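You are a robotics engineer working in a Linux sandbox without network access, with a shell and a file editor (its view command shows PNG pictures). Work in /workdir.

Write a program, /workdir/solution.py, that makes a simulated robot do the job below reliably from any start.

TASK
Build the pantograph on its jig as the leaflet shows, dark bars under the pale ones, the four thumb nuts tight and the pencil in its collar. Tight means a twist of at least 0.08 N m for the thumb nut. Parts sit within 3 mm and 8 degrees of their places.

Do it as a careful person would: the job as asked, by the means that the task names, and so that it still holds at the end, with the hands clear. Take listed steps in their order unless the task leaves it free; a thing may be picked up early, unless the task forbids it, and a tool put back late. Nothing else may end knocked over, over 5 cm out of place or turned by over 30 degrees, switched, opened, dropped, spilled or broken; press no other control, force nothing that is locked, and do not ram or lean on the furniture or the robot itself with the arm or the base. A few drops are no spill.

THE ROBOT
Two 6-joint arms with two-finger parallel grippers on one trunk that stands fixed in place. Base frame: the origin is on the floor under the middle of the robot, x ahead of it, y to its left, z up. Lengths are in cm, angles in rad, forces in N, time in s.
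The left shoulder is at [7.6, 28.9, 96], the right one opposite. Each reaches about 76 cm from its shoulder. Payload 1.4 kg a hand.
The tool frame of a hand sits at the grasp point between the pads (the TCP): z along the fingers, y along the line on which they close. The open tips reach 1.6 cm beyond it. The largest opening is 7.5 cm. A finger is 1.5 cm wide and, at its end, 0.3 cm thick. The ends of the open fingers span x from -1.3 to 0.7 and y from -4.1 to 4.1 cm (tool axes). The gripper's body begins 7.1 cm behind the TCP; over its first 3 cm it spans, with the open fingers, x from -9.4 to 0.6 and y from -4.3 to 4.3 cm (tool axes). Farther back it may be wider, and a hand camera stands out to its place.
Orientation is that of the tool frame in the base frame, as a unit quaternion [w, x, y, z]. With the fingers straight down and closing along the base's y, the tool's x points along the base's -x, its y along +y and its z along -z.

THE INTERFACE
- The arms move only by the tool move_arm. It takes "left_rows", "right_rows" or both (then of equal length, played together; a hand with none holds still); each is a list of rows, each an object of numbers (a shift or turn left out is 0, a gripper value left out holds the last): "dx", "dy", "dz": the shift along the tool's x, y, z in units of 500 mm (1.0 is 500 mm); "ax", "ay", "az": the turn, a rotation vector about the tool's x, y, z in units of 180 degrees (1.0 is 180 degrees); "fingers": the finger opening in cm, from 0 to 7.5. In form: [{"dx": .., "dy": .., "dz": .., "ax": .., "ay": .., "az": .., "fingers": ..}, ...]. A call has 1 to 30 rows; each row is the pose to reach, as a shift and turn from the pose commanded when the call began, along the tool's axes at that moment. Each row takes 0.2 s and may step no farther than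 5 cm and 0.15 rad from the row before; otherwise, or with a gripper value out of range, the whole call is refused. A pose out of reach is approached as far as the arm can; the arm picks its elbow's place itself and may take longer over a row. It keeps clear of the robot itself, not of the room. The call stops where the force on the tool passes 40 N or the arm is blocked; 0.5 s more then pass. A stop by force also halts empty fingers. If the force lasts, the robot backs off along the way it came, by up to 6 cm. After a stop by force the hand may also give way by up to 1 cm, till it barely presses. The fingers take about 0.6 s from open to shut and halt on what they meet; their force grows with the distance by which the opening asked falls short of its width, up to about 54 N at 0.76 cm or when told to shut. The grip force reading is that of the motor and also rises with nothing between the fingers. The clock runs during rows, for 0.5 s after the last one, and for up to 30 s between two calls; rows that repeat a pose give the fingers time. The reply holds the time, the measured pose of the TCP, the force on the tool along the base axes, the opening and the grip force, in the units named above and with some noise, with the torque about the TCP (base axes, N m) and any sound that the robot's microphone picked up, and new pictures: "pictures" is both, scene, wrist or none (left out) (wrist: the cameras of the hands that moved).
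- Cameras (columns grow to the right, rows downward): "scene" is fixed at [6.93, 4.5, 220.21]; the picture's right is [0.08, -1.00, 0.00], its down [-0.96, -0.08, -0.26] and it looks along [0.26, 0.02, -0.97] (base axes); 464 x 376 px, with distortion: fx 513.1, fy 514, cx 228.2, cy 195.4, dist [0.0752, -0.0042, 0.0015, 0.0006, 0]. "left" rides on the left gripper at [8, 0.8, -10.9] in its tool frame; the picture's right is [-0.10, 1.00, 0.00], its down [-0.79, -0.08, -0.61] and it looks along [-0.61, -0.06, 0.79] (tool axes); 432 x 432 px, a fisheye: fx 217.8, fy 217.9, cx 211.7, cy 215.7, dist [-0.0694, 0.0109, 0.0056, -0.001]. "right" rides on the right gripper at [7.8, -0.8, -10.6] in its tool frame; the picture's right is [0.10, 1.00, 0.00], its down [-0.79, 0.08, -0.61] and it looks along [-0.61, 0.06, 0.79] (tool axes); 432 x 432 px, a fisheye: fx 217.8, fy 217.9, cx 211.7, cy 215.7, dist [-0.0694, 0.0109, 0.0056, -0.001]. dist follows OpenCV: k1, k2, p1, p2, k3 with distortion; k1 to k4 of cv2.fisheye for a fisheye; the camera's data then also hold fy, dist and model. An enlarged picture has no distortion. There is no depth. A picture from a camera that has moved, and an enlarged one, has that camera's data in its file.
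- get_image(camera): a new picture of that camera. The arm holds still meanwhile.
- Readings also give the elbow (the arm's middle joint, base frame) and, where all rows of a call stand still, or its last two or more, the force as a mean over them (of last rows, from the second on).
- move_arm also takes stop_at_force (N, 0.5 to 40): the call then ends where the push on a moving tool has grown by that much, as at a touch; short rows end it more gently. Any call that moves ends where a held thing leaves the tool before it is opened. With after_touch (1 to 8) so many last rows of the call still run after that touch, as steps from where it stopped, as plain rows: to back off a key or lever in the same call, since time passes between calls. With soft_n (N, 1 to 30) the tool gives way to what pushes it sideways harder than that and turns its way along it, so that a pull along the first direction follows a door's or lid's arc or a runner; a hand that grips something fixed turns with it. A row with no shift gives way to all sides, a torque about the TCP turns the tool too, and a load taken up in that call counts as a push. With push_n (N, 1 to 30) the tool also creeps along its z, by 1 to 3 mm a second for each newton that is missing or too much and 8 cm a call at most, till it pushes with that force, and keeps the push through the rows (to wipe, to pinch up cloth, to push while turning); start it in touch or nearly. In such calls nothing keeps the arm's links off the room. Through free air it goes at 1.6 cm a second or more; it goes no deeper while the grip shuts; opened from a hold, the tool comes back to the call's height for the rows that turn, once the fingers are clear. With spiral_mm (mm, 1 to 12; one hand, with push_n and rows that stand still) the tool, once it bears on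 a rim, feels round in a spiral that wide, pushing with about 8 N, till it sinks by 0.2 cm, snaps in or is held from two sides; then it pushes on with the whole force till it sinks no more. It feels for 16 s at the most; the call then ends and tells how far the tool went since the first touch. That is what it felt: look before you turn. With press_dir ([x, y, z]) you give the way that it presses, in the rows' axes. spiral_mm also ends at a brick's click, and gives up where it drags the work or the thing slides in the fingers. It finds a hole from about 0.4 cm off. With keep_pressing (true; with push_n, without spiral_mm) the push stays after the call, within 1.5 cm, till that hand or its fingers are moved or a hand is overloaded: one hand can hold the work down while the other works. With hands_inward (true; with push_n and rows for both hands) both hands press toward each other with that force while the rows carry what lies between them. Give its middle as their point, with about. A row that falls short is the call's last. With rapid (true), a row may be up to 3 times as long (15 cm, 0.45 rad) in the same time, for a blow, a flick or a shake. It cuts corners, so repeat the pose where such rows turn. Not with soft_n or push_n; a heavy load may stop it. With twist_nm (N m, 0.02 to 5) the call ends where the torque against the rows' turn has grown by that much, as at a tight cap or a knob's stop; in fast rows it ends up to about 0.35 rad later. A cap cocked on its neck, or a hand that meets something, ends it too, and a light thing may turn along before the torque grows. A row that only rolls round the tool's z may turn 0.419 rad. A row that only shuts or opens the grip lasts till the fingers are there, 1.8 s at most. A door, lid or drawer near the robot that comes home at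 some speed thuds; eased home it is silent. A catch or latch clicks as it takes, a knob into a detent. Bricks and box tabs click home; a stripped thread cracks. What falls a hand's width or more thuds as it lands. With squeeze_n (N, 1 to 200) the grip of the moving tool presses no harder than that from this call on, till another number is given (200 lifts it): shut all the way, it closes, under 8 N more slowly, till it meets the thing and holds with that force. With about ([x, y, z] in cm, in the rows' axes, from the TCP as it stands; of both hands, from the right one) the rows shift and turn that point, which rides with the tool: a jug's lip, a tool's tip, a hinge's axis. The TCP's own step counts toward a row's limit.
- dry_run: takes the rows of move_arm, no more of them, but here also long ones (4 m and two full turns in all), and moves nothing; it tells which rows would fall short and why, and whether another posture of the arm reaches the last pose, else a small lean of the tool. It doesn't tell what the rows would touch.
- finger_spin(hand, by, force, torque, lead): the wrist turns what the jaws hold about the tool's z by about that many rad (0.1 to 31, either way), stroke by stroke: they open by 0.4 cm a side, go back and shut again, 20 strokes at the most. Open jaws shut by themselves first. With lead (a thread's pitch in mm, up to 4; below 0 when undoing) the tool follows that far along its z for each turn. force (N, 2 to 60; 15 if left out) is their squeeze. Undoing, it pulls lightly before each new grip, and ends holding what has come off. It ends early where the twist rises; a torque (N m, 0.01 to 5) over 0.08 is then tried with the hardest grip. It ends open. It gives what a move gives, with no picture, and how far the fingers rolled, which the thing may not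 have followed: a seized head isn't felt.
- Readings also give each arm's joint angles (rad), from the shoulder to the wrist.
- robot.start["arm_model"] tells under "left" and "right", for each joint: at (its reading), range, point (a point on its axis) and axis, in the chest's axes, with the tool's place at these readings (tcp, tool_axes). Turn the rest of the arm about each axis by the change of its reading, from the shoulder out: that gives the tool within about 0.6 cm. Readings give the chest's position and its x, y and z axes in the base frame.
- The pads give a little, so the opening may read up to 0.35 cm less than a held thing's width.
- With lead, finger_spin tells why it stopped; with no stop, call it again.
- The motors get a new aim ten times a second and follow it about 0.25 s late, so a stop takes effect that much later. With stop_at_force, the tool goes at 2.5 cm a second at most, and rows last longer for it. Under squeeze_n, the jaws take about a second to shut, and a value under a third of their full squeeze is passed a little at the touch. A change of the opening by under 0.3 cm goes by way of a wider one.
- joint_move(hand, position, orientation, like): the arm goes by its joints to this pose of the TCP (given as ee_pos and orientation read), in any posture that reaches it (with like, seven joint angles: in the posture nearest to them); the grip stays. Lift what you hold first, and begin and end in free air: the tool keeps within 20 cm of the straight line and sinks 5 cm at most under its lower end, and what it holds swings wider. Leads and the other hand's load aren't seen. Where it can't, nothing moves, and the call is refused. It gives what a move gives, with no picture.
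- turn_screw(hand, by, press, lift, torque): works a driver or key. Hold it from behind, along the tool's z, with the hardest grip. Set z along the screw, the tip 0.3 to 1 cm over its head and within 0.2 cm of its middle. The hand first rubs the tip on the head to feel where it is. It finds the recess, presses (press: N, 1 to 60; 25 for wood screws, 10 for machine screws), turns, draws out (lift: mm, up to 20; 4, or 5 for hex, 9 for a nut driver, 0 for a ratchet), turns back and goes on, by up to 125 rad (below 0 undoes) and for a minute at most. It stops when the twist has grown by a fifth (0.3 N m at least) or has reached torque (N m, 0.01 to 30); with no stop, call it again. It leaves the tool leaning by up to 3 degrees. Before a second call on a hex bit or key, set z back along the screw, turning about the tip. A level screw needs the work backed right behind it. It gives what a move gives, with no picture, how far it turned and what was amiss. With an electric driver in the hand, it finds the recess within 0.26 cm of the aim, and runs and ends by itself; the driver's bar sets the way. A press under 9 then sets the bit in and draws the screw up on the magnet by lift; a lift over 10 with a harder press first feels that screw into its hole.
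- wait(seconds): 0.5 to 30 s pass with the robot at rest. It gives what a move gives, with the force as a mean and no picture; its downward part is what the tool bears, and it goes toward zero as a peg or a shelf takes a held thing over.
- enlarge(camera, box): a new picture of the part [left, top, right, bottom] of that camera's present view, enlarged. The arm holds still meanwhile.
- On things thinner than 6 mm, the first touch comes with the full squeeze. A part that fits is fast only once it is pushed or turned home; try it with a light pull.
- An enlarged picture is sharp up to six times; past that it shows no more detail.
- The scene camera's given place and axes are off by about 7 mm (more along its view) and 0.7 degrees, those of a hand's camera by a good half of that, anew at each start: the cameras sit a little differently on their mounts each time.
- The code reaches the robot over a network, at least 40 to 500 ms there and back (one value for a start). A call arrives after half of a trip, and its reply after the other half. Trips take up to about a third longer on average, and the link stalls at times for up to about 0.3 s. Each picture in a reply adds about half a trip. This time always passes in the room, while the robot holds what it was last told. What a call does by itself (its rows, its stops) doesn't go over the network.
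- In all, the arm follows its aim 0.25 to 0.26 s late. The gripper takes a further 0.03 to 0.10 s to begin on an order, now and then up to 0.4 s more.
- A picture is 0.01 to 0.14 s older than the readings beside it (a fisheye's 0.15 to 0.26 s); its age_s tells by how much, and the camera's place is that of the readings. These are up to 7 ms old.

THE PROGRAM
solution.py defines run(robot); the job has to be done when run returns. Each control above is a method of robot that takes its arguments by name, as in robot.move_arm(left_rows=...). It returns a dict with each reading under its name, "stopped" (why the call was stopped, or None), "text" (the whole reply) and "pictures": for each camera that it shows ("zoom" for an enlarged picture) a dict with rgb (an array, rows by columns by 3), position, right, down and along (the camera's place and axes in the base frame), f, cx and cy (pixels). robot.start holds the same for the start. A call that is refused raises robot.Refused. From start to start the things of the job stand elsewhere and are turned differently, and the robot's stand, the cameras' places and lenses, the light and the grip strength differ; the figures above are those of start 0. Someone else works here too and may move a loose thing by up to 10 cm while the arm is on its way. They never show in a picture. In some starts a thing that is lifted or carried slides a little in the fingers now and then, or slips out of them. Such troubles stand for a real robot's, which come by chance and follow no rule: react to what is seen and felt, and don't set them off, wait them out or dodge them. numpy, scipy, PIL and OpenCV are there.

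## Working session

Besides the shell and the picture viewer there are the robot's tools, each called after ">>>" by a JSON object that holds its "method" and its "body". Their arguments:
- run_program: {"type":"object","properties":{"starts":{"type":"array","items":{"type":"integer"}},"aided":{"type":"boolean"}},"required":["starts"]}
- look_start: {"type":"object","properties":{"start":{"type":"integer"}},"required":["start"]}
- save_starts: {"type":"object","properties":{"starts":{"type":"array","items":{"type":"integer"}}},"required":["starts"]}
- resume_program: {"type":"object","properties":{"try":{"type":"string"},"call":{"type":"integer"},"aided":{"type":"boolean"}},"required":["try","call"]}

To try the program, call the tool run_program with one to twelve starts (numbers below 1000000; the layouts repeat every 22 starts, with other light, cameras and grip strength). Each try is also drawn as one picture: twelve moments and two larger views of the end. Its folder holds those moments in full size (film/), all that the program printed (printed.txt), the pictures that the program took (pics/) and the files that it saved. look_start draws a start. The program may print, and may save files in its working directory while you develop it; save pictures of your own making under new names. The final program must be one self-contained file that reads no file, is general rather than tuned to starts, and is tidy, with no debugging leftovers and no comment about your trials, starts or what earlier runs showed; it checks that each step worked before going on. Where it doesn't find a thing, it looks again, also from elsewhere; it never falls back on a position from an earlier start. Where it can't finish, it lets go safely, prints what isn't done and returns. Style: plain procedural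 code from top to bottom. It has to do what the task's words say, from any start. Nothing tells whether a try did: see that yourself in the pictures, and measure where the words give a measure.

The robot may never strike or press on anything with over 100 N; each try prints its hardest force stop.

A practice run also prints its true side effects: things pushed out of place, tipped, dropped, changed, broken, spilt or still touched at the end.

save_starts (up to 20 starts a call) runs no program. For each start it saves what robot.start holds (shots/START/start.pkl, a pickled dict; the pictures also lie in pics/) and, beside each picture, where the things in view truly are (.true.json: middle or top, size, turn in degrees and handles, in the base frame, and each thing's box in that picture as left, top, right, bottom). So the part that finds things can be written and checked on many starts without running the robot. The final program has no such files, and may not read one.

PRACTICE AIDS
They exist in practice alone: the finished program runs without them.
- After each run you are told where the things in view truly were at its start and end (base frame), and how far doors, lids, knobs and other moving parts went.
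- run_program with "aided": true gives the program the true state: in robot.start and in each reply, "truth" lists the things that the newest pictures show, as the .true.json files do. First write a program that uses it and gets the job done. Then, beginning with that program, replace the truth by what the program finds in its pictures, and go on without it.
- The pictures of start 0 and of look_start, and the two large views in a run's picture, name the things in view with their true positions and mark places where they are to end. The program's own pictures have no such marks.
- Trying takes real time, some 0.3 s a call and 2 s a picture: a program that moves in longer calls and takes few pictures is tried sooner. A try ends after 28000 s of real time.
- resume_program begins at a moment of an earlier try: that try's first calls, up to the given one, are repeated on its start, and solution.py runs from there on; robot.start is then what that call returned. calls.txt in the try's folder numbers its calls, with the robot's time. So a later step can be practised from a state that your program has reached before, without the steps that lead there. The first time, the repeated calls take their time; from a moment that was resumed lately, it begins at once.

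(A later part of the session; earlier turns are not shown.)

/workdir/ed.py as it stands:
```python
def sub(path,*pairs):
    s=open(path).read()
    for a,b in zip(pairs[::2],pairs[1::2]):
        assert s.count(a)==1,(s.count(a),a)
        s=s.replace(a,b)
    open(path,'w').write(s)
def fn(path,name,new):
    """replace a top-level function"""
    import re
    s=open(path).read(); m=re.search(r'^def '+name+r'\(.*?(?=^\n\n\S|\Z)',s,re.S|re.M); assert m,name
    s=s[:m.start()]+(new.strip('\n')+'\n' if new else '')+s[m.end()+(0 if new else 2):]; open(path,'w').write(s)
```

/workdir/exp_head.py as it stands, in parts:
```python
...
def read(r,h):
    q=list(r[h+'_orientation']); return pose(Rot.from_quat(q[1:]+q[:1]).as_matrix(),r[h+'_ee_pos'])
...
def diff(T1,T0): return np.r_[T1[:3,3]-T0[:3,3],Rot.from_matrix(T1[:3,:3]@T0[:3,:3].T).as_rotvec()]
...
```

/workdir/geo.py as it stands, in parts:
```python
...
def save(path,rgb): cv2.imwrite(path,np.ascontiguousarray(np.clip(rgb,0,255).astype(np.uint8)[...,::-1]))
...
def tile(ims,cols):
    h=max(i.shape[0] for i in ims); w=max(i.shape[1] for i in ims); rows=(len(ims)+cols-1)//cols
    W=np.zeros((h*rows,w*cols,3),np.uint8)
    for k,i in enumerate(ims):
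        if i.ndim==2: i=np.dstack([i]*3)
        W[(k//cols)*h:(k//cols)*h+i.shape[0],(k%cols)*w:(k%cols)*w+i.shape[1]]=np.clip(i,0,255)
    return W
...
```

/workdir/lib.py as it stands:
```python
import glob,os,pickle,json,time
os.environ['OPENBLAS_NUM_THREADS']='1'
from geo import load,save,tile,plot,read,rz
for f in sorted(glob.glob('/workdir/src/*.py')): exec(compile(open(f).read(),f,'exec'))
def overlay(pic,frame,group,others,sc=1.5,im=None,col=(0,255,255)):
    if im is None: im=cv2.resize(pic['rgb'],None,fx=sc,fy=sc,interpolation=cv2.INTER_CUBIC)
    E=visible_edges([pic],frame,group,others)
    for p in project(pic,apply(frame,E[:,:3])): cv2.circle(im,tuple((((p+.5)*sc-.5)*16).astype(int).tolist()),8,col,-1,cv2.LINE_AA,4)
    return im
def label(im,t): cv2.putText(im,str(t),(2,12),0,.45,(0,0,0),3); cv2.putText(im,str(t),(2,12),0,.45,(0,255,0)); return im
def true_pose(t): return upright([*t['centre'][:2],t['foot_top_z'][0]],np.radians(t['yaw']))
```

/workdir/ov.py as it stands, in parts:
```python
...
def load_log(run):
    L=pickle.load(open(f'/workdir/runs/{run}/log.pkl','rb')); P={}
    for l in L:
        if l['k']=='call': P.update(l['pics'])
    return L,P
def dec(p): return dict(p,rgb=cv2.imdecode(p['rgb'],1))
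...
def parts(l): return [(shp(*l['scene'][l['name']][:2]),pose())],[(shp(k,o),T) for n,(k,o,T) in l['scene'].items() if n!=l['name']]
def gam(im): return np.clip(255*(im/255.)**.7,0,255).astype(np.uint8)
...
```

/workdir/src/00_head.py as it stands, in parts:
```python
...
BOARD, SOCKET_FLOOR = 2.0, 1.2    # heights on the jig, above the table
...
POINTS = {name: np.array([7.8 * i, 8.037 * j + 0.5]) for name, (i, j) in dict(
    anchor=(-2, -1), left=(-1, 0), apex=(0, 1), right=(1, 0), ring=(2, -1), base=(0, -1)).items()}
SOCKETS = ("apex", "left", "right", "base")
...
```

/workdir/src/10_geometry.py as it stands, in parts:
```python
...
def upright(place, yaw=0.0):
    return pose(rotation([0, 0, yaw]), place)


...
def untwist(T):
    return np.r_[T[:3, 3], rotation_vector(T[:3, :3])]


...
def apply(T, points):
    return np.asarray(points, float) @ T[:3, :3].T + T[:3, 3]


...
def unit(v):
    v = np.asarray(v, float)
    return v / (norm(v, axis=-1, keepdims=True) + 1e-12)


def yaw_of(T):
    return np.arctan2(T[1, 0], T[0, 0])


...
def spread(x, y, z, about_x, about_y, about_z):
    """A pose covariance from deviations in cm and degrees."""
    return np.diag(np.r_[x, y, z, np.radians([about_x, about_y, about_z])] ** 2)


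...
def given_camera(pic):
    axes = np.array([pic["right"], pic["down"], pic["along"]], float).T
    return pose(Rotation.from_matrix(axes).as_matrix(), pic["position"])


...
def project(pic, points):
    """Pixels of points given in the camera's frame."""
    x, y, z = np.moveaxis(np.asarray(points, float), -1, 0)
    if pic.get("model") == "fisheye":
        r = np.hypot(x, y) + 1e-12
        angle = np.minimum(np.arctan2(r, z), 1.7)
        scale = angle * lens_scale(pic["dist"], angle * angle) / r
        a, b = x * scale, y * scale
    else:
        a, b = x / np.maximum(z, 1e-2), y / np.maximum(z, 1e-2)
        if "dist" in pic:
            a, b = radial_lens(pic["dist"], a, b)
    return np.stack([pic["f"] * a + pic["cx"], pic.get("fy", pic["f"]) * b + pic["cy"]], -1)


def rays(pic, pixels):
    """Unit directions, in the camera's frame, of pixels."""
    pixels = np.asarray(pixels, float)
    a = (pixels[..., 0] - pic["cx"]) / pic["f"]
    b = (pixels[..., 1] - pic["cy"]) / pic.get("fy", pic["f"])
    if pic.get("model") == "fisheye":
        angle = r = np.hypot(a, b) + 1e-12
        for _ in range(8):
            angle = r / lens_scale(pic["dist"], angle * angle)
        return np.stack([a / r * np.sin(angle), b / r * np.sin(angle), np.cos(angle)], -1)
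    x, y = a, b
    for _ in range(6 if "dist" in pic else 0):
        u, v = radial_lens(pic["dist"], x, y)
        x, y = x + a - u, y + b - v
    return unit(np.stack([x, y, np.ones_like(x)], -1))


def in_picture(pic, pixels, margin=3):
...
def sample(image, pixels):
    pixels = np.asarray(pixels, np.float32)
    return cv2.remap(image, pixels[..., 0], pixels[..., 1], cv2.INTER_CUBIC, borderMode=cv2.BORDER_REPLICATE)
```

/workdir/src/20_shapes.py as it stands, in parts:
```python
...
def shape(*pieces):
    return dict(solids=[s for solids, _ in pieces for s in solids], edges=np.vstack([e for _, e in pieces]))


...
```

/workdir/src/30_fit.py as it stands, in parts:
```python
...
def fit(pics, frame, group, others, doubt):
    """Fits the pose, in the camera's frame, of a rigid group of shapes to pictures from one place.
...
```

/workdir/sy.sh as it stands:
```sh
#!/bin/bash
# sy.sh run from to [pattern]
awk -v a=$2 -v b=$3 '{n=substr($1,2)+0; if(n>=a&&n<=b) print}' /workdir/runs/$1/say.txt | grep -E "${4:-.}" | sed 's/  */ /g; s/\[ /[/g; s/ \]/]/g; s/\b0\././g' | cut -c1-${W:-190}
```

View /workdir/tmp/a.png

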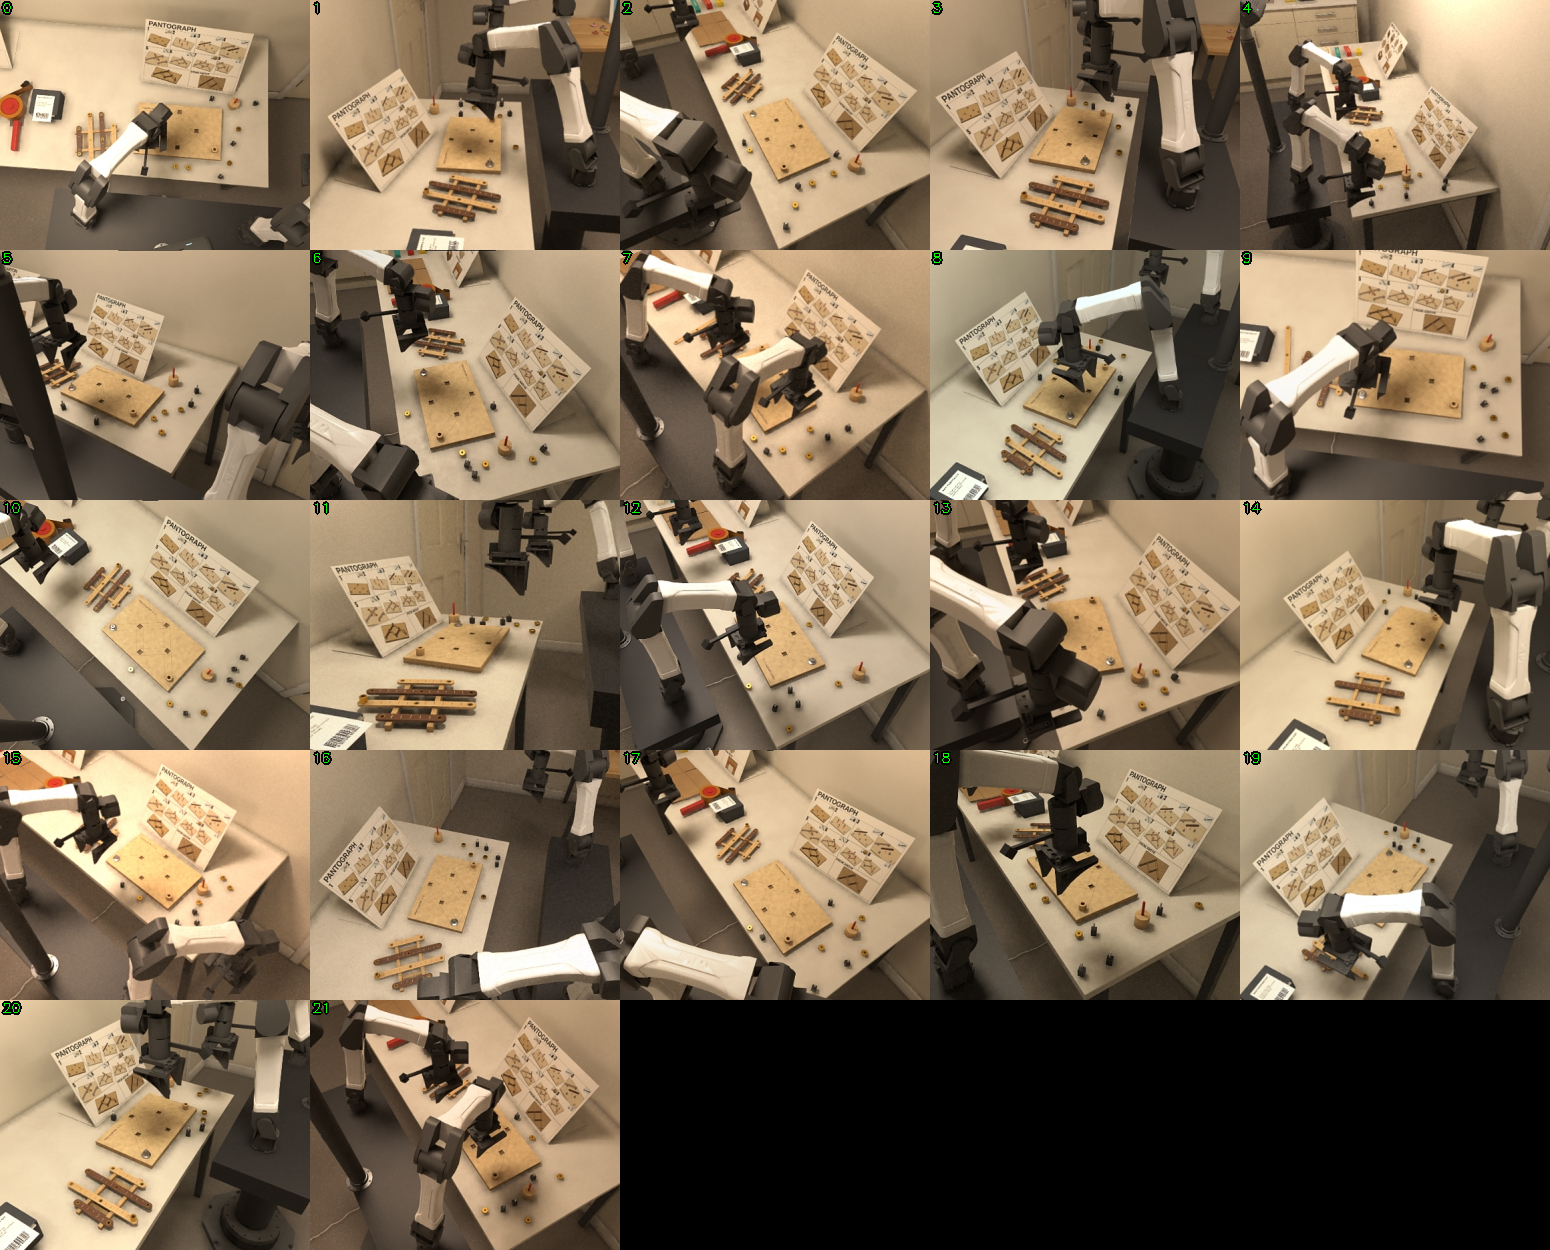

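```bash
cd /workdir; W=200 ./sy.sh 011_start5 118 153; cat > t11.py <<'E'
from ov import *
np.set_printoptions(suppress=True,precision=2,linewidth=200)
L,P=load_log('011_start5')
for l in L:
    if l['k']=='send' and 125<l['n']<152:
        T=l['T']; print(l['n'],'tip',apply(T,[0.5,0,1.6]),'cam',apply(T,[7.8,-.8,-10.6]),'lag',np.degrees(l['aims'][-1][0]-l['q']))
E
python3 t11.py; ls runs/011_start5/film; python3 ov.py 011_start5 3 1.1 r149 r151 152:post
```

```text
[119 213s] obs right post 2 met .88 d [-.04 -.37 -.02] [5.9 .7 -.9] chi 4.3 sd [.01 .073 .009] at [64.39 -3.17 75.08]
[121 218s] obs right jig met .37 d [-.49 -.11 .65] [.7 1.3 .] chi 4.6 sd [.02 .008 .01] at [45.67 26.97 73.99]
[122 218s] obs right post 2 met .71 d [. .02 -.] [.7 -.1 -.] chi 1.3 sd [.008 .062 .008] at [37.89 25.4 78.35]
[125 223s] obs right jig met .30 d [.07 .01 -.11] [-.1 -.1 -.3] chi 1.9 sd [.026 .011 .01] at [45.67 26.97 73.99]
[126 223s] obs right post 2 met .64 d [. .02 -.] [.4 -. .] chi .8 sd [.008 .056 .008] at [37.98 27.1 76.68]
[131 233s] home right 5 nudges 5.2 from [.15 -.09 -.79] to [-.41 -.2 -1.13] [-.7 1. 1.6]
[133 233s] obs right jig met .32 d [. -.07 -.1] [-.1 . -.1] chi 1.6 sd [.025 .011 .009] at [45.67 26.97 73.99]
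[138 243s] home right 5 nudges 4.9 from [-.41 -.2 -1.13] to [-.24 -.18 -1.09] [-.7 .8 1.1]
[140 243s] obs right jig met .30 d [.02 -.08 -.17] [-.1 -. -.1] chi 1.7 sd [.026 .011 .01] at [45.67 26.97 73.99]
[145 252s] home right 5 nudges 5.1 from [-.24 -.18 -1.09] to [-.24 -.21 -1.12] [-.7 .7 1.1]
[147 252s] obs right jig met .30 d [-. -.08 -.14] [-.2 -. -.1] chi 1.8 sd [.026 .011 .01] at [45.67 26.97 73.99]
[148 255s] lowered [.235 .216 1.076 .012 -.013 -.021] lag [-.3 2.3 .7 -.7 -.7 -.7] F [.5 .9 6.9] w 1.51
[149 258s] obs right jig met .29 d [. -.06 -.21] [-. -.2 -.1] chi 1.7 sd [.031 .023 .012] at [45.67 26.97 73.99]
[149 258s] seated post 2 [.263 .205 1.571 .002 -.002 -.02] lag [-.3 3.2 .1 -2.6 -1.5 -1.5] F [-2.5 -4.4 10.1] w 1.51 ([38.6, 26.8], [76.9, 81.7], -179.0, 7)
[151 262s] obs right jig met .40 d [-.06 .17 .07] [.3 -. -.2] chi 2.3 sd [.024 .015 .014] at [45.67 26.95 73.99]
[152 262s] obs right post 2 met .05 d [-.05 -.09 .22] [. .1 -.2] chi 1.2 sd [.037 .11 .042] at [38.03 26.96 75.17]
[152 262s] placed post 2 [-.101 -.041 -.019 . .004 .004] ([37.1, 27.0], [75.1, 79.0], 180.0, 56)
[152 262s] PLAN long dark bar ('anchor', 'left', 'apex') left .6 True tilt 8.0 [2.607 . 1.721] [46.217 34.749 77.597]
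127 tip [38.22 26.83 77.96] cam [39.21 12.67 79.09] lag [-0.3   0.89  1.09 -1.93  0.05 -0.78]
128 tip [38.29 26.85 78.06] cam [39.23 12.68 79.1 ] lag [-0.22  1.03  1.02 -1.57  0.03 -0.64]
129 tip [38.63 26.85 78.22] cam [39.33 12.65 79.14] lag [-0.16  1.19  1.09 -1.24 -0.39  0.19]
130 tip [38.58 26.82 78.23] cam [39.32 12.63 79.12] lag [-0.18  1.52  0.45 -0.54 -1.21  0.29]
131 tip [38.54 26.83 78.22] cam [39.26 12.64 79.1 ] lag [-0.22  1.64  0.65 -0.67 -1.57 -1.22]
134 tip [38.48 26.85 78.21] cam [39.24 12.65 79.1 ] lag [-0.24  1.79  0.73 -0.81 -1.47 -1.32]
135 tip [38.44 26.87 78.21] cam [39.22 12.68 79.09] lag [-0.25  1.87  0.63 -0.67 -1.36 -1.34]
136 tip [38.47 26.84 78.2 ] cam [39.25 12.65 79.08] lag [-0.18  1.86  0.62 -0.67 -1.15 -1.18]
137 tip [38.49 26.82 78.2 ] cam [39.26 12.63 79.08] lag [-0.21  1.88  0.62 -0.7  -1.42 -1.41]
138 tip [38.37 26.82 78.18] cam [39.23 12.63 79.06] lag [-0.24  1.89  0.57 -0.75 -1.22 -1.33]
141 tip [38.38 26.83 78.19] cam [39.24 12.64 79.07] lag [-0.22  1.86  0.73 -1.04 -0.89 -0.64]
142 tip [38.37 26.83 78.19] cam [39.22 12.64 79.07] lag [-0.23  1.89  0.64 -0.95 -0.89 -0.72]
143 tip [38.39 26.85 78.19] cam [39.24 12.66 79.07] lag [-0.22  1.84  0.73 -0.92 -1.07 -1.08]
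144 tip [38.34 26.85 78.2 ] cam [39.22 12.66 79.07] lag [-0.24  1.89  0.54 -0.64 -1.09 -1.42]
145 tip [38.38 26.84 78.21] cam [39.24 12.66 79.08] lag [-0.19  1.85  0.71 -0.9  -0.88 -1.08]
148 tip [38.37 26.85 78.16] cam [39.21 12.66 79.04] lag [-0.25  2.32  0.66 -0.67 -0.67 -0.7 ]
149 tip [38.41 26.85 77.96] cam [39.27 12.67 78.97] lag [-0.32  3.22  0.1  -2.6  -1.54 -1.54]
150 tip [38.41 26.85 77.97] cam [39.27 12.67 78.98] lag [-0.31  3.22  0.11 -2.62 -1.5  -1.57]
151 tip [37.24 25.14 81.98] cam [38.3  10.99 83.18] lag [-0.29 -0.75 -0.75  0.76 -0.29  0.02]
00_0s.png
01_52s.png
02_92s.png
03_157s.png
04_219s.png
05_340s.png
06_473s.png
07_688s.png
08_808s.png
09_996s.png
10_1170s.png
11_1396s.png
```

View /workdir/tmp/a.png

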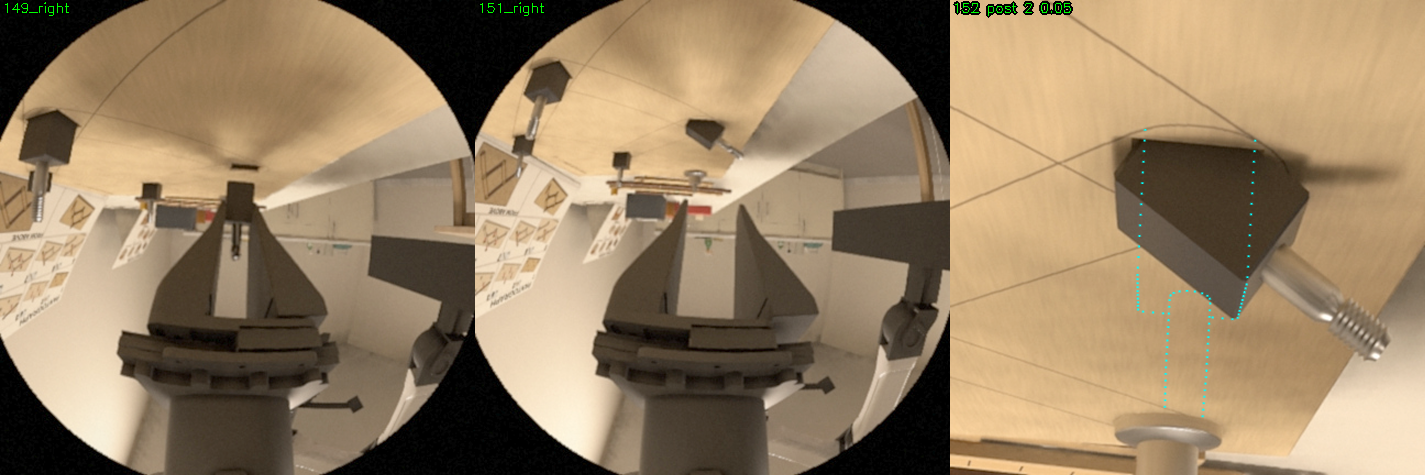

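```bash
cd /workdir
cat > t12.py <<'E'
from ov import *
np.set_printoptions(suppress=True,precision=2,linewidth=200)
ims=[];R=[]
for run in ['011_start5','011_start0','011_start7','011_start15']:
    L,P=load_log(run); jig=None
    for l in L:
        if l['k']=='send': jig=None
        if l['k']!='obs' or l['n']>330: continue
        if l['name']=='jig' and l['met']>.4: jig=l
        if l['name'].startswith('post') and jig and l['met']>.4:
            rel=inv(jig['found'])@l['found']
            s=min(SOCKETS,key=lambda s:norm(POINTS[s]-rel[:2,3]))
            if norm(np.r_[POINTS[s],1.2]-rel[:3,3])>.45: continue
            if 'new' not in jig: jig['new']=fit([dec(P[p]) for p in jig['pics']],jig['found'],*parts(jig),spread(.3,.3,.3,1,1,1))
            J=jig['new'][0]
            nom=J@upright([*POINTS[s],SOCKET_FLOOR],yaw_of(rel))
            F,aft,met=fit([dec(P[p]) for p in l['pics']],nom,*parts(l),spread(.15,.15,.001,.01,.01,2))
            d=(inv(J)@F)[:2,3]-POINTS[s]; cam=inv(J)[:3,3]; v=np.r_[POINTS[s],4]-cam; r=unit(v[:2])
            R.append([np.degrees(np.arctan2(norm(v[:2]),-v[2])),norm(v),d@r,d@[-r[1],r[0]]])
            print(run[4:],l['n'],s,'ang %.0f dist %.0f rad %.2f tan %.2f'%tuple(R[-1]),'d',d,'met %.2f %.2f'%(met,jig['new'][2]))
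            if len(ims)<8 and len(R)%6==1:
                p=dec(P[l['pics'][-1]]); p['rgb']=gam(p['rgb']); im=overlay(p,F,*parts(l),1.0); im=overlay(p,J,*parts(jig),1.0,im,(255,0,0)); ims.append(label(im,l['n']))
R=np.array(R); print(R.mean(0),R.std(0),np.polyfit(np.tan(np.radians(R[:,0])),R[:,2],1))
save('tmp/a.png',tile(ims,4))
E
python3 t12.py
```

```text
start5 47 apex ang 34 dist 18 rad 0.07 tan 0.05 d [-0.05  0.07] met 0.46 0.82
start5 72 left ang 27 dist 18 rad 0.10 tan 0.06 d [-0.05  0.1 ] met 0.51 0.73
start5 105 right ang 53 dist 17 rad 0.12 tan 0.02 d [-0.01  0.12] met 0.49 0.75
start5 172 left ang 22 dist 18 rad 0.03 tan 0.09 d [-0.04  0.09] met 0.49 0.68
start0 57 apex ang 46 dist 19 rad 0.40 tan 0.08 d [-0.13  0.38] met 0.62 0.85
start0 86 left ang 43 dist 19 rad 0.15 tan 0.10 d [-0.12  0.14] met 0.56 0.67
start0 113 right ang 34 dist 19 rad 0.05 tan 0.05 d [-0.06  0.05] met 0.60 0.69
start0 139 base ang 50 dist 18 rad 0.13 tan 0.07 d [-0.08  0.13] met 0.57 0.63
start0 191 base ang 22 dist 17 rad 0.06 tan 0.04 d [0.02 0.07] met 0.47 0.57
start0 192 right ang 48 dist 24 rad 0.03 tan 0.07 d [-0.03  0.07] met 0.70 0.57
start7 46 apex ang 27 dist 18 rad 0.05 tan 0.10 d [0.05 0.1 ] met 0.43 0.65
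start7 75 left ang 27 dist 18 rad 0.02 tan 0.06 d [ 0.06 -0.02] met 0.59 0.65
start7 100 right ang 46 dist 18 rad 0.08 tan 0.05 d [0.08 0.05] met 0.46 0.73
start7 143 base ang 49 dist 18 rad 0.12 tan 0.03 d [ 0.04 -0.12] met 0.58 0.78
start7 160 left ang 38 dist 21 rad 0.01 tan 0.06 d [ 0.03 -0.05] met 0.56 0.63
start7 193 right ang 17 dist 17 rad 0.02 tan 0.08 d [ 0.04 -0.08] met 0.41 0.60
start15 85 left ang 43 dist 19 rad 0.07 tan 0.00 d [0.   0.07] met 0.47 0.64
start15 142 base ang 50 dist 18 rad 0.17 tan 0.06 d [-0.07  0.16] met 0.57 0.61
start15 160 left ang 39 dist 21 rad 0.05 tan 0.04 d [0.01 0.07] met 0.53 0.59
start15 199 base ang 22 dist 17 rad 0.08 tan 0.03 d [0.03 0.07] met 0.51 0.56
start15 200 right ang 49 dist 23 rad 0.07 tan 0.05 d [0.01 0.08] met 0.80 0.56
start15 239 base ang 22 dist 17 rad 0.07 tan -0.01 d [-0.03  0.07] met 0.51 0.50
[36.72 18.75  0.09  0.05] [11.32  1.93  0.08  0.03] [0.11 0.01]
```

View /workdir/tmp/a.png

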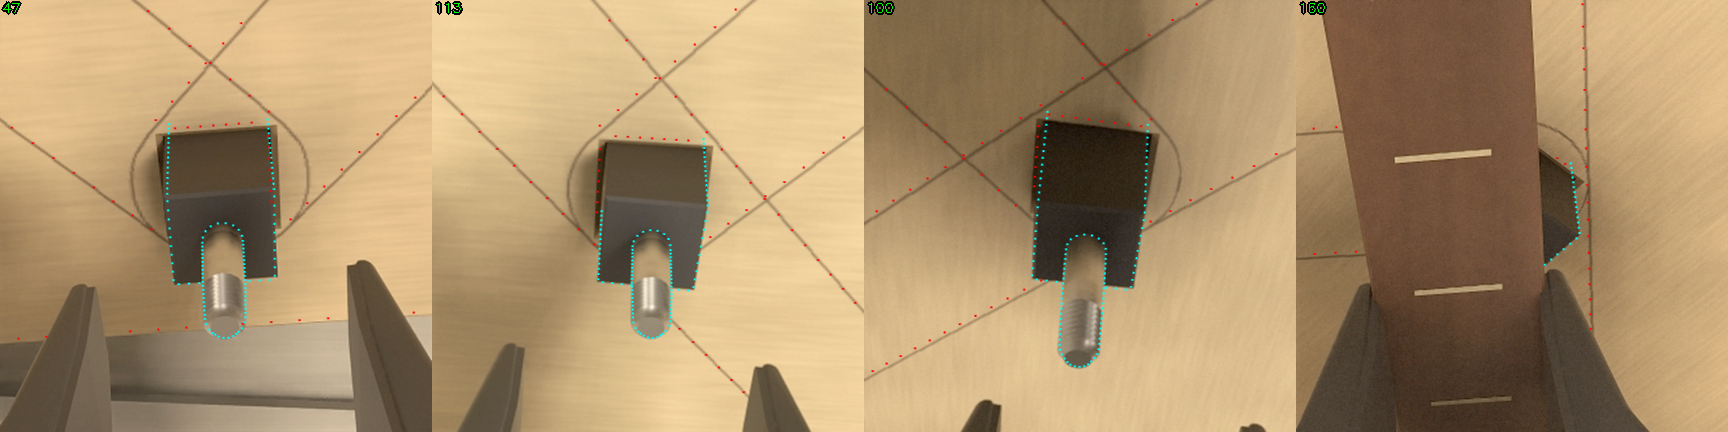

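```bash
cd /workdir; cat > t13.py <<'E'
from ov import *
np.set_printoptions(suppress=True,precision=2,linewidth=200)
for run in ['011_start5','011_start0','011_start7','011_start15']:
    L,P=load_log(run); last=None; R=[]
    for l in L:
        if l['k']!='call': continue
        if l['name']=='move_arm': last=None
        for k,p in l['pics'].items():
            if p.get('model')=='fisheye': last=p; how=l['name']
            elif 'zoom' in k and last is not None and l['n']<330:
                f,z=dec(last),dec(p); rel=inv(given_camera(f))@given_camera(z)
                H,W=z['rgb'].shape[:2]; uv=np.stack(np.meshgrid(np.arange(W),np.arange(H)),-1)
                px=project(f,rays(z,uv)); s=np.median(1/norm(np.diff(px,axis=1),axis=2))
                Z=cv2.GaussianBlur(z['rgb'].astype(np.float32).mean(2),(0,0),.9*s)[20:-20:2,20:-20:2]; G=f['rgb'].astype(np.float32).mean(2); px=px[20:-20:2,20:-20:2]; d=np.zeros(2)
                ok=in_picture(f,px,6)
                for it in range(4):
                    I=sample(G,px+d); gx=sample(G,px+d+[.5,0])-sample(G,px+d-[.5,0]); gy=sample(G,px+d+[0,.5])-sample(G,px+d-[0,.5])
                    u=(px-px.mean((0,1)))/50
                    A=np.stack([gx,gy,-Z,-np.ones_like(Z),Z*u[...,0],Z*u[...,1],Z*(u**2).sum(2)],-1)[ok]; x=np.linalg.lstsq(A,-I[ok],rcond=None)[0]; d+=x[:2]
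                R.append([*d,*px.mean((0,1)),s,how=='get_image','left' in last['id'],norm(untwist(rel)[3:])*218,last['age_s']])
    R=np.array(R); print(run,len(R))
    for a in (0,1):
        for b in (0,1):
            m=(R[:,5]==a)&(R[:,6]==b)
            if m.any(): print('  get_image',a,'left',b,m.sum(),np.median(R[m],0),'sd',R[m,:2].std(0),'max',abs(R[m,:2]-np.median(R[m,:2],0)).max(0))
print({k:v for k,v in p.items() if k!='rgb'},{k:v for k,v in z.items() if k!='rgb'})
E
python3 t13.py
```

```text
011_start5 80
  get_image 0 left 0 9 [ -0.61  -0.26 216.1  197.94   4.11   0.     0.     0.04   0.2 ] sd [0.13 0.16] max [0.27 0.3 ]
  get_image 0 left 1 58 [ -0.51  -0.43 215.62 167.89   4.62   0.     1.     0.04   0.2 ] sd [0.12 0.31] max [0.33 1.31]
  get_image 1 left 1 13 [ -0.43  -0.24 216.17 180.85   1.78   1.     1.     0.02   0.2 ] sd [0.1  0.14] max [0.33 0.53]
011_start0 83
  get_image 0 left 0 38 [ -0.63  -0.38 215.12 175.56   4.97   0.     0.     0.06   0.16] sd [0.17 0.36] max [0.62 1.92]
  get_image 0 left 1 30 [ -0.48  -0.31 208.82 194.7    2.36   0.     1.     0.05   0.25] sd [0.14 0.12] max [0.31 0.29]
  get_image 1 left 0 3 [ -0.43  -0.26 216.89 184.87   1.79   1.     0.     0.02   0.16] sd [0.04 0.04] max [0.07 0.06]
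  get_image 1 left 1 12 [ -0.39  -0.24 207.35 194.72   1.8    1.     1.     0.02   0.25] sd [0.04 0.05] max [0.1  0.09]
011_start7 85
  get_image 0 left 0 37 [ -0.64  -0.44 210.25 177.65   5.12   0.     0.     0.02   0.2 ] sd [0.11 0.17] max [0.31 0.57]
  get_image 0 left 1 35 [ -0.46  -0.33 210.25 194.64   2.63   0.     1.     0.03   0.2 ] sd [0.27 0.19] max [1.44 0.76]
  get_image 1 left 0 1 [ -0.47  -0.58 210.83 199.85   5.85   1.     0.     0.02   0.21] sd [0. 0.] max [0. 0.]
  get_image 1 left 1 12 [ -0.35  -0.24 211.67 202.41   1.81   1.     1.     0.01   0.2 ] sd [0.04 0.05] max [0.08 0.13]
011_start15 80
  get_image 0 left 0 23 [ -0.6   -0.42 203.35 176.1    4.81   0.     0.     0.02   0.22] sd [0.12 0.15] max [0.3  0.58]
  get_image 0 left 1 42 [ -0.54  -0.45 213.25 187.38   4.21   0.     1.     0.04   0.18] sd [0.15 0.25] max [0.44 0.76]
  get_image 1 left 0 3 [ -0.41  -0.32 201.23 172.04   1.76   1.     0.     0.01   0.23] sd [0.02 0.04] max [0.03 0.06]
  get_image 1 left 1 12 [ -0.37  -0.28 213.86 196.78   1.81   1.     1.     0.02   0.18] sd [0.05 0.07] max [0.1  0.13]
{'position': array([ 16.54, -36.91, 107.13]), 'right': array([ 0.3 ,  0.95, -0.03]), 'down': array([ 0.78, -0.23,  0.59]), 'along': array([ 0.56, -0.2 , -0.81]), 'f': 217.8, 'cx': 211.7, 'cy': 215.7, 'fy': 217.9, 'dist': array([-0.07,  0.01,  0.01, -0.  ]), 'model': 'fisheye', 'age_s': 0.237, 'id': '747_right'} {'position': array([ 46.42, -12.23,  93.33]), 'right': array([-0.76,  0.64, -0.07]), 'down': array([0.27, 0.42, 0.87]), 'along': array([ 0.59,  0.64, -0.49]), 'f': 325.8, 'cx': 204.5, 'cy': 428.1, 'age_s': 0.206, 'id': '326_zoom'}
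```

```bash
cd /workdir; python3 - <<'E'
from ed import *
sub('src/10_geometry.py','''    return np.stack([pic["f"] * a + pic["cx"], pic.get("fy", pic["f"]) * b + pic["cy"]], -1)''','''    return np.stack([pic["f"] * a + pic["cx"], pic.get("fy", pic["f"]) * b + pic["cy"]], -1) - 0.5''',
'''    pixels = np.asarray(pixels, float)
''','''    pixels = np.asarray(pixels, float) + 0.5
''')
s=open('t13.py').read()
s=s[:s.index('    R=np.array(R)')]+'''    R=np.array(R); A=np.c_[np.ones(len(R)),(R[:,2:4]-[212,200])/100,1/R[:,4]-.2]
    for k in (0,1):
        w=np.ones(len(R))
        for i in range(9): x=np.linalg.lstsq(A*w[:,None],R[:,k]*w,rcond=None)[0]; e=R[:,k]-A@x; w=1/np.sqrt(1+(e/.1)**2)
        print(run,k,x,np.median(abs(e)).round(2))
'''
open('t13b.py','w').write(s)
E
python3 t13b.py; python3 t12.py | tail -23
```

```text
011_start5 0 [-0.23 -0.08 -0.09  0.06] 0.05
011_start5 1 [-0.11  0.14 -0.09  0.04] 0.06
011_start0 0 [-0.25 -0.41  0.    0.15] 0.05
011_start0 1 [-0.   -0.58 -0.05 -0.18] 0.05
011_start7 0 [-0.25 -0.22 -0.03  0.31] 0.04
011_start7 1 [-0.09 -0.11 -0.11  0.17] 0.06
011_start15 0 [-0.22  0.07  0.02  0.17] 0.05
011_start15 1 [-0.1  -0.07 -0.1  -0.01] 0.07
start5 47 apex ang 34 dist 18 rad 0.02 tan 0.01 d [-0.01  0.02] met 0.46 0.81
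start5 72 left ang 27 dist 18 rad 0.06 tan 0.02 d [-0.02  0.06] met 0.51 0.73
start5 105 right ang 53 dist 17 rad 0.04 tan -0.01 d [0.01 0.04] met 0.50 0.75
start5 172 left ang 22 dist 18 rad -0.01 tan 0.06 d [-0.04  0.04] met 0.49 0.68
start0 57 apex ang 46 dist 19 rad 0.33 tan 0.04 d [-0.08  0.32] met 0.64 0.84
start0 86 left ang 43 dist 19 rad 0.09 tan 0.06 d [-0.07  0.08] met 0.56 0.67
start0 113 right ang 34 dist 19 rad 0.01 tan 0.02 d [-0.02  0.  ] met 0.60 0.70
start0 139 base ang 50 dist 18 rad 0.07 tan 0.03 d [-0.03  0.06] met 0.58 0.63
start0 191 base ang 22 dist 17 rad 0.02 tan 0.01 d [0.01 0.02] met 0.47 0.57
start0 192 right ang 48 dist 24 rad -0.03 tan 0.03 d [-0.04 -0.  ] met 0.70 0.57
start7 46 apex ang 27 dist 18 rad 0.02 tan 0.06 d [0.02 0.06] met 0.43 0.65
start7 75 left ang 27 dist 18 rad -0.02 tan 0.02 d [0.02 0.02] met 0.60 0.65
start7 100 right ang 46 dist 18 rad 0.03 tan 0.01 d [0.03 0.01] met 0.46 0.73
start7 143 base ang 49 dist 18 rad 0.06 tan -0.01 d [-0.01 -0.06] met 0.59 0.77
start7 160 left ang 38 dist 21 rad -0.04 tan 0.02 d [0.04 0.02] met 0.56 0.62
start7 193 right ang 17 dist 17 rad -0.01 tan 0.05 d [ 0.04 -0.03] met 0.42 0.60
start15 85 left ang 43 dist 19 rad 0.01 tan -0.04 d [0.04 0.01] met 0.47 0.64
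start15 142 base ang 50 dist 18 rad 0.10 tan 0.02 d [-0.03  0.1 ] met 0.58 0.61
start15 160 left ang 39 dist 21 rad -0.00 tan -0.00 d [-0. -0.] met 0.53 0.60
start15 199 base ang 22 dist 17 rad 0.03 tan 0.00 d [0.02 0.03] met 0.51 0.55
start15 200 right ang 49 dist 23 rad -0.01 tan 0.00 d [-0.01 -0.01] met 0.80 0.55
start15 239 base ang 22 dist 17 rad 0.04 tan -0.04 d [0.02 0.05] met 0.52 0.51
[36.76 18.74  0.04  0.02] [11.33  1.93  0.07  0.03] [ 0.07 -0.02]
```

```bash
cd /workdir; W=220 ./sy.sh 011_start0 45 58; W=220 ./sy.sh 011_start0 152 175;  python3 ov.py 011_start0 4 1.0 57:post 56:jig 86:post 139:post
```

```text
[46 94s] obs right jig met .80 d [. .08 -.08] [.2 -. -.1] chi 2.0 sd [.005 .007 .008] at [46.08 -3.18 74.]
[50 102s] home right 4 nudges .5 from [-. -.03 .07] to [-.13 -.05 -.36] [-.9 .2 .4]
[52 102s] obs right jig met .80 d [.03 -.09 -.04] [-.1 -. .] chi 2.3 sd [.005 .007 .009] at [46.08 -3.17 74.]
[53 106s] lowered [.06 -.016 -.19 .012 .002 -.007] lag [-.2 .7 -.5 -.2 .3 .3] F [-2.2 . -.4] w 1.48
[54 108s] obs right jig met .87 d [-.09 -.04 .05] [-.1 .1 -.] chi 2.1 sd [.006 .007 .008] at [46.08 -3.17 74.]
[54 108s] seated post 0 [.069 .007 .025 . -.003 -.] lag [.1 1.1 .5 -.9 .3 -.5] F [-.2 -.3 3.3] w 1.48 ([54.2, -3.0], [75.2, 79.8], 1.0, 1)
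[56 113s] obs right jig met .88 d [.09 -.07 -.13] [-.2 -.1 -.] chi 2.2 sd [.006 .009 .012] at [46.08 -3.17 74.]
[57 113s] obs right post 0 met .67 d [.16 .12 .12] [.9 1.1 .7] chi 3.2 sd [.072 .014 .065] at [54.78 -3.14 75.28]
[57 113s] placed post 0 [.169 .132 .085 .016 .019 .012] ([54.2, -3.0], [75.2, 79.7], 1.0, 0)
[57 113s] PLAN post 1 ('left',) right .8 True tilt 16.0 [-. -.288 2.94] [46.672 4.627 75.199]
[155 283s] obs left long dark bar met .61 d [.11 -.01 .01] [.7 -.2 -.1] chi .9 sd [.01 .01 .013] at [39.59 29.29 78.42]
[156 289s] obs left jig met .58 d [.08 .03 .06] [-.1 . .1] chi 1.4 sd [.015 .013 .019] at [45.78 -3.12 74.]
[157 289s] obs left post 1 met .30 d [.04 -.04 .04] [.3 .1 .1] chi 1.2 sd [.052 .056 .098] at [46.36 4.8 75.25]
[158 289s] obs left post 0 met .00 d [. -. -.] [. . -.] chi .0 sd [.084 .076 .099] at [54.49 -3.01 75.27]
[159 289s] obs left long dark bar met .66 d [. .01 -.] [.2 -. .1] chi .8 sd [.009 .008 .012] at [45.9 4.9 83.62]
[161 295s] obs left jig met .59 d [-.01 -. .04] [-.1 .1 -.] chi 1.0 sd [.013 .012 .016] at [45.79 -3.12 74.]
[162 295s] obs left post 1 met .08 d [.01 -.01 .01] [. -. .] chi .2 sd [.05 .054 .086] at [46.37 4.8 75.25]
[163 295s] obs left post 0 met .01 d [-. .01 .02] [. -. -.] chi .3 sd [.082 .069 .077] at [54.5 -3.02 75.27]
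[164 295s] obs left long dark bar met .66 d [. . -.] [.1 . .1] chi 1.0 sd [.009 .008 .012] at [46.53 4.63 80.33]
[168 305s] home left 4 nudges .5 from [-.05 .11 -.6] to [-.08 .04 -.39] [. .4 -.1]
[169 305s] obs left jig met .55 d [.08 -.04 .06] [-.2 -.2 -.] chi 2.4 sd [.013 .012 .015] at [45.8 -3.13 73.99]
[170 307s] home left 1 nudges .7 from [-.1 -.03 -.36] to [-.07 .02 -.34] [.1 .3 -.1]
[171 307s] obs left jig met .58 d [-.01 .01 -.01] [-.1 . .] chi .9 sd [.013 .011 .015] at [45.8 -3.13 73.99]
[171 307s] home left 0 nudges .6 from [-.06 .02 -.35] to [-.06 .02 -.35] [.1 .4 -.1]
[172 310s] lowered [.038 -.006 -.05 .001 -.003 .002] lag [.2 .8 .4 -.3 .3 -.3] F [-1.4 1.7 .2] w 1.88
[173 313s] obs left jig met .56 d [-.05 -.03 -.04] [-.2 .1 .1] chi 1.7 sd [.013 .012 .014] at [45.8 -3.13 73.99]
[173 313s] seated long dark bar [.792 -.423 1.766 -.021 -.03 .008] lag [.3 2.5 1.4 -1.5 .2 .5] F [-1.8 .4 9.8] w 1.88 ([46.9, 4.4], [78.9, 80.4], -44.0, 2)
[175 318s] obs left jig met .46 d [.07 .1 -.07] [.1 -.1 .] chi 1.4 sd [.015 .012 .018] at [45.8 -3.13 73.99]
```

View /workdir/tmp/a.png

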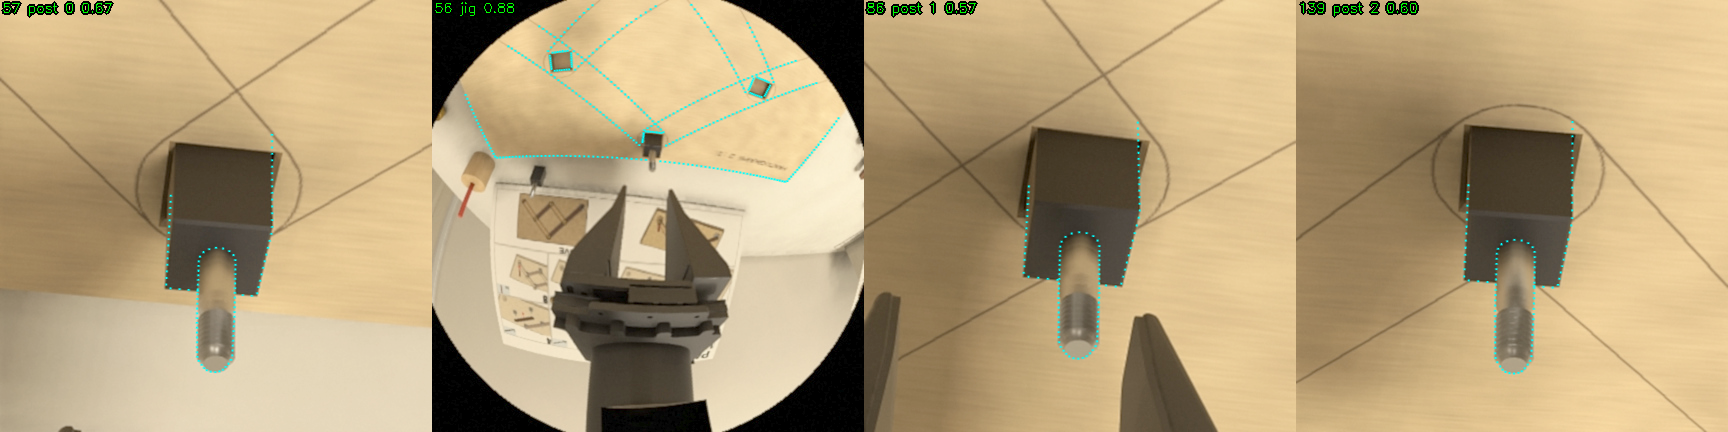

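```bash
cd /workdir; python3 - <<'E'
s=open('t13.py').read()
s=s[:s.index('    R=np.array(R)')]+'''                if abs(d+[.22,.1]).max()>.45: print(run,l['n'],d,'rel',untwist(rel)[:3],untwist(rel)[3:]*218,how,[x['r'].get('t') for x in L if x['k']=='call' and l['n']-2<x['n']<=l['n']])
print([ (l['name'],list(l['r'].keys()),l['r']['text'][:300]) for l in L if l['k']=='call' and l['name']=='enlarge'][0])
print([ (l['name'],list(l['r'].keys()),l['r']['text'][:300]) for l in L if l['k']=='call' and l['name']=='get_image'][1])
import re,collections
for run in ['011_start5','011_start0','011_start7','011_start15']:
    L,P=load_log(run)
    for l in L:
        if l['k']=='call' and (l['r'].get('stopped') or 'sound' in l['r']['text'] or 'heard' in l['r']['text']): print(run,l['n'],l['r'].get('stopped'),[x for x in l['r']['text'].split('\\n') if 'sound' in x or 'heard' in x])
    print(collections.Counter(re.sub(r'[-\\d.]+','#',x)[:110] for l in L if l['k']=='call' and l['name']=='move_arm' for x in l['r']['text'].split('\\n') if not x.startswith(('left_','right_','chest','t:','truth'))).most_common(8))
'''
open('t13c.py','w').write(s)
E
python3 t13c.py
```

```text
011_start5 33 [-0.13  0.95] rel [-0.  0.  0.] [-0.09 -0.01  0.02] move_arm [76.2, None]
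011_start5 34 [-0.14  0.47] rel [-0.  0.  0.] [-0.09 -0.01  0.02] move_arm [None, None]
011_start5 74 [-0.19  0.84] rel [0.   0.   0.01] [-0.12 -0.01 -0.07] move_arm [139.6, None]
011_start5 88 [-0.28  0.44] rel [-0.01 -0.    0.02] [-0.25  0.01 -0.1 ] move_arm [163.9, None]
011_start5 152 [0.02 0.45] rel [-0.  0.  0.] [-0.01 -0.02 -0.  ] move_arm [262.5, None]
011_start5 260 [0.09 0.59] rel [-0.01 -0.   -0.01] [ 0.24 -0.21 -0.16] move_arm [426.2, None]
011_start5 303 [-0.39 -1.38] rel [-0. -0. -0.] [ 0.01 -0.01  0.01] move_arm [495.6, None]
011_start5 304 [-0.42 -0.99] rel [-0. -0. -0.] [ 0.04 -0.02  0.01] move_arm [None, None]
011_start0 20 [-0.3   0.36] rel [-0.01 -0.    0.01] [-0.13 -0.04 -0.  ] move_arm [53.8, None]
011_start0 57 [-0.85 -1.9 ] rel [ 0.   -0.01 -0.  ] [ 0.14 -0.02 -0.06] move_arm [112.8, None]
011_start0 73 [-0.11  0.82] rel [-0.01  0.   -0.03] [ 0.28 -0.14 -0.17] move_arm [145.7, None]
011_start0 86 [-0.68 -0.57] rel [-0.    0.01 -0.01] [ 0.07 -0.02 -0.04] move_arm [164.7, None]
011_start7 77 [-0.17  0.54] rel [ 0.02 -0.    0.02] [-0.16  0.03  0.03] move_arm [132.7, None]
011_start7 234 [-1.66  0.69] rel [-0.01  0.02 -0.  ] [-0.19 -0.69 -0.3 ] move_arm [351.4, None]
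011_start7 252 [-0.03  0.44] rel [ 0.  0. -0.] [ 0.    0.01 -0.01] move_arm [381.9, None]
011_start15 21 [-0.06  0.37] rel [0. 0. 0.] [-0.01 -0.   -0.  ] move_arm [58.5, None]
011_start15 117 [-0.51 -0.59] rel [-0.01 -0.01 -0.01] [ 0.13 -0.   -0.06] move_arm [207.0, None]
011_start15 186 [-0.42 -1.08] rel [-0.01 -0.03 -0.01] [ 0.23 -0.08 -0.03] move_arm [312.8, None]
011_start15 204 [-0.39 -1.26] rel [0. 0. 0.] [ 0.03  0.01 -0.01] move_arm [334.2, None]
011_start15 206 [-0.36 -1.02] rel [ 0.01 -0.01  0.  ] [ 0.05 -0.02 -0.07] move_arm [None, None]
011_start15 258 [ 0.12 -0.6 ] rel [ 0.01 -0.    0.01] [0.06 0.08 0.07] move_arm [409.0, None]
('enlarge', ['stopped', 'text', '1.93 times; it has an f, cx and cy of its own', 'truth'], '1.93 times; it has an f, cx and cy of its own')
('get_image', ['stopped', 'text', 'taken', 'truth'], 'taken')
[("left joints allow a turn about the tool's z of: [#, #]", 420), ("right joints allow a turn about the tool's z of: [#, #]", 40)]
[("right joints allow a turn about the tool's z of: [#, #]", 441), ("left joints allow a turn about the tool's z of: [#, #]", 77)]
011_start7 420 stopped in row 8 (right hand): the held thing left the tool; the commanded pose is now the measured one []
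[("right joints allow a turn about the tool's z of: [#, #]", 368), ("left joints allow a turn about the tool's z of: [#, #]", 70), ('stopped in row # (right hand): the held thing left the tool; the commanded pose is now the measured one', 1)]
011_start15 694 stopped in row 10 (left hand): the held thing left the tool; the commanded pose is now the measured one []
011_start15 706 stopped in row 6 (left hand): the held thing left the tool; the commanded pose is now the measured one []
[("left joints allow a turn about the tool's z of: [#, #]", 418), ("right joints allow a turn about the tool's z of: [#, #]", 117), ('left hand out of reach, approached as far as the arm can: row # (row #: joint # at its end (# is at the should', 9), ('stopped in row # (left hand): the held thing left the tool; the commanded pose is now the measured one', 2), ('left hand out of reach, approached as far as the arm can: row # (row #: the arm is stretched; short by # cm an', 1), ("left hand out of reach, approached as far as the arm can: row # (row #: the arm can't take that pose from this", 1), ('left hand out of reach, approached as far as the arm can: row # (row #: the arm would meet the other arm; shor', 1)]
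```

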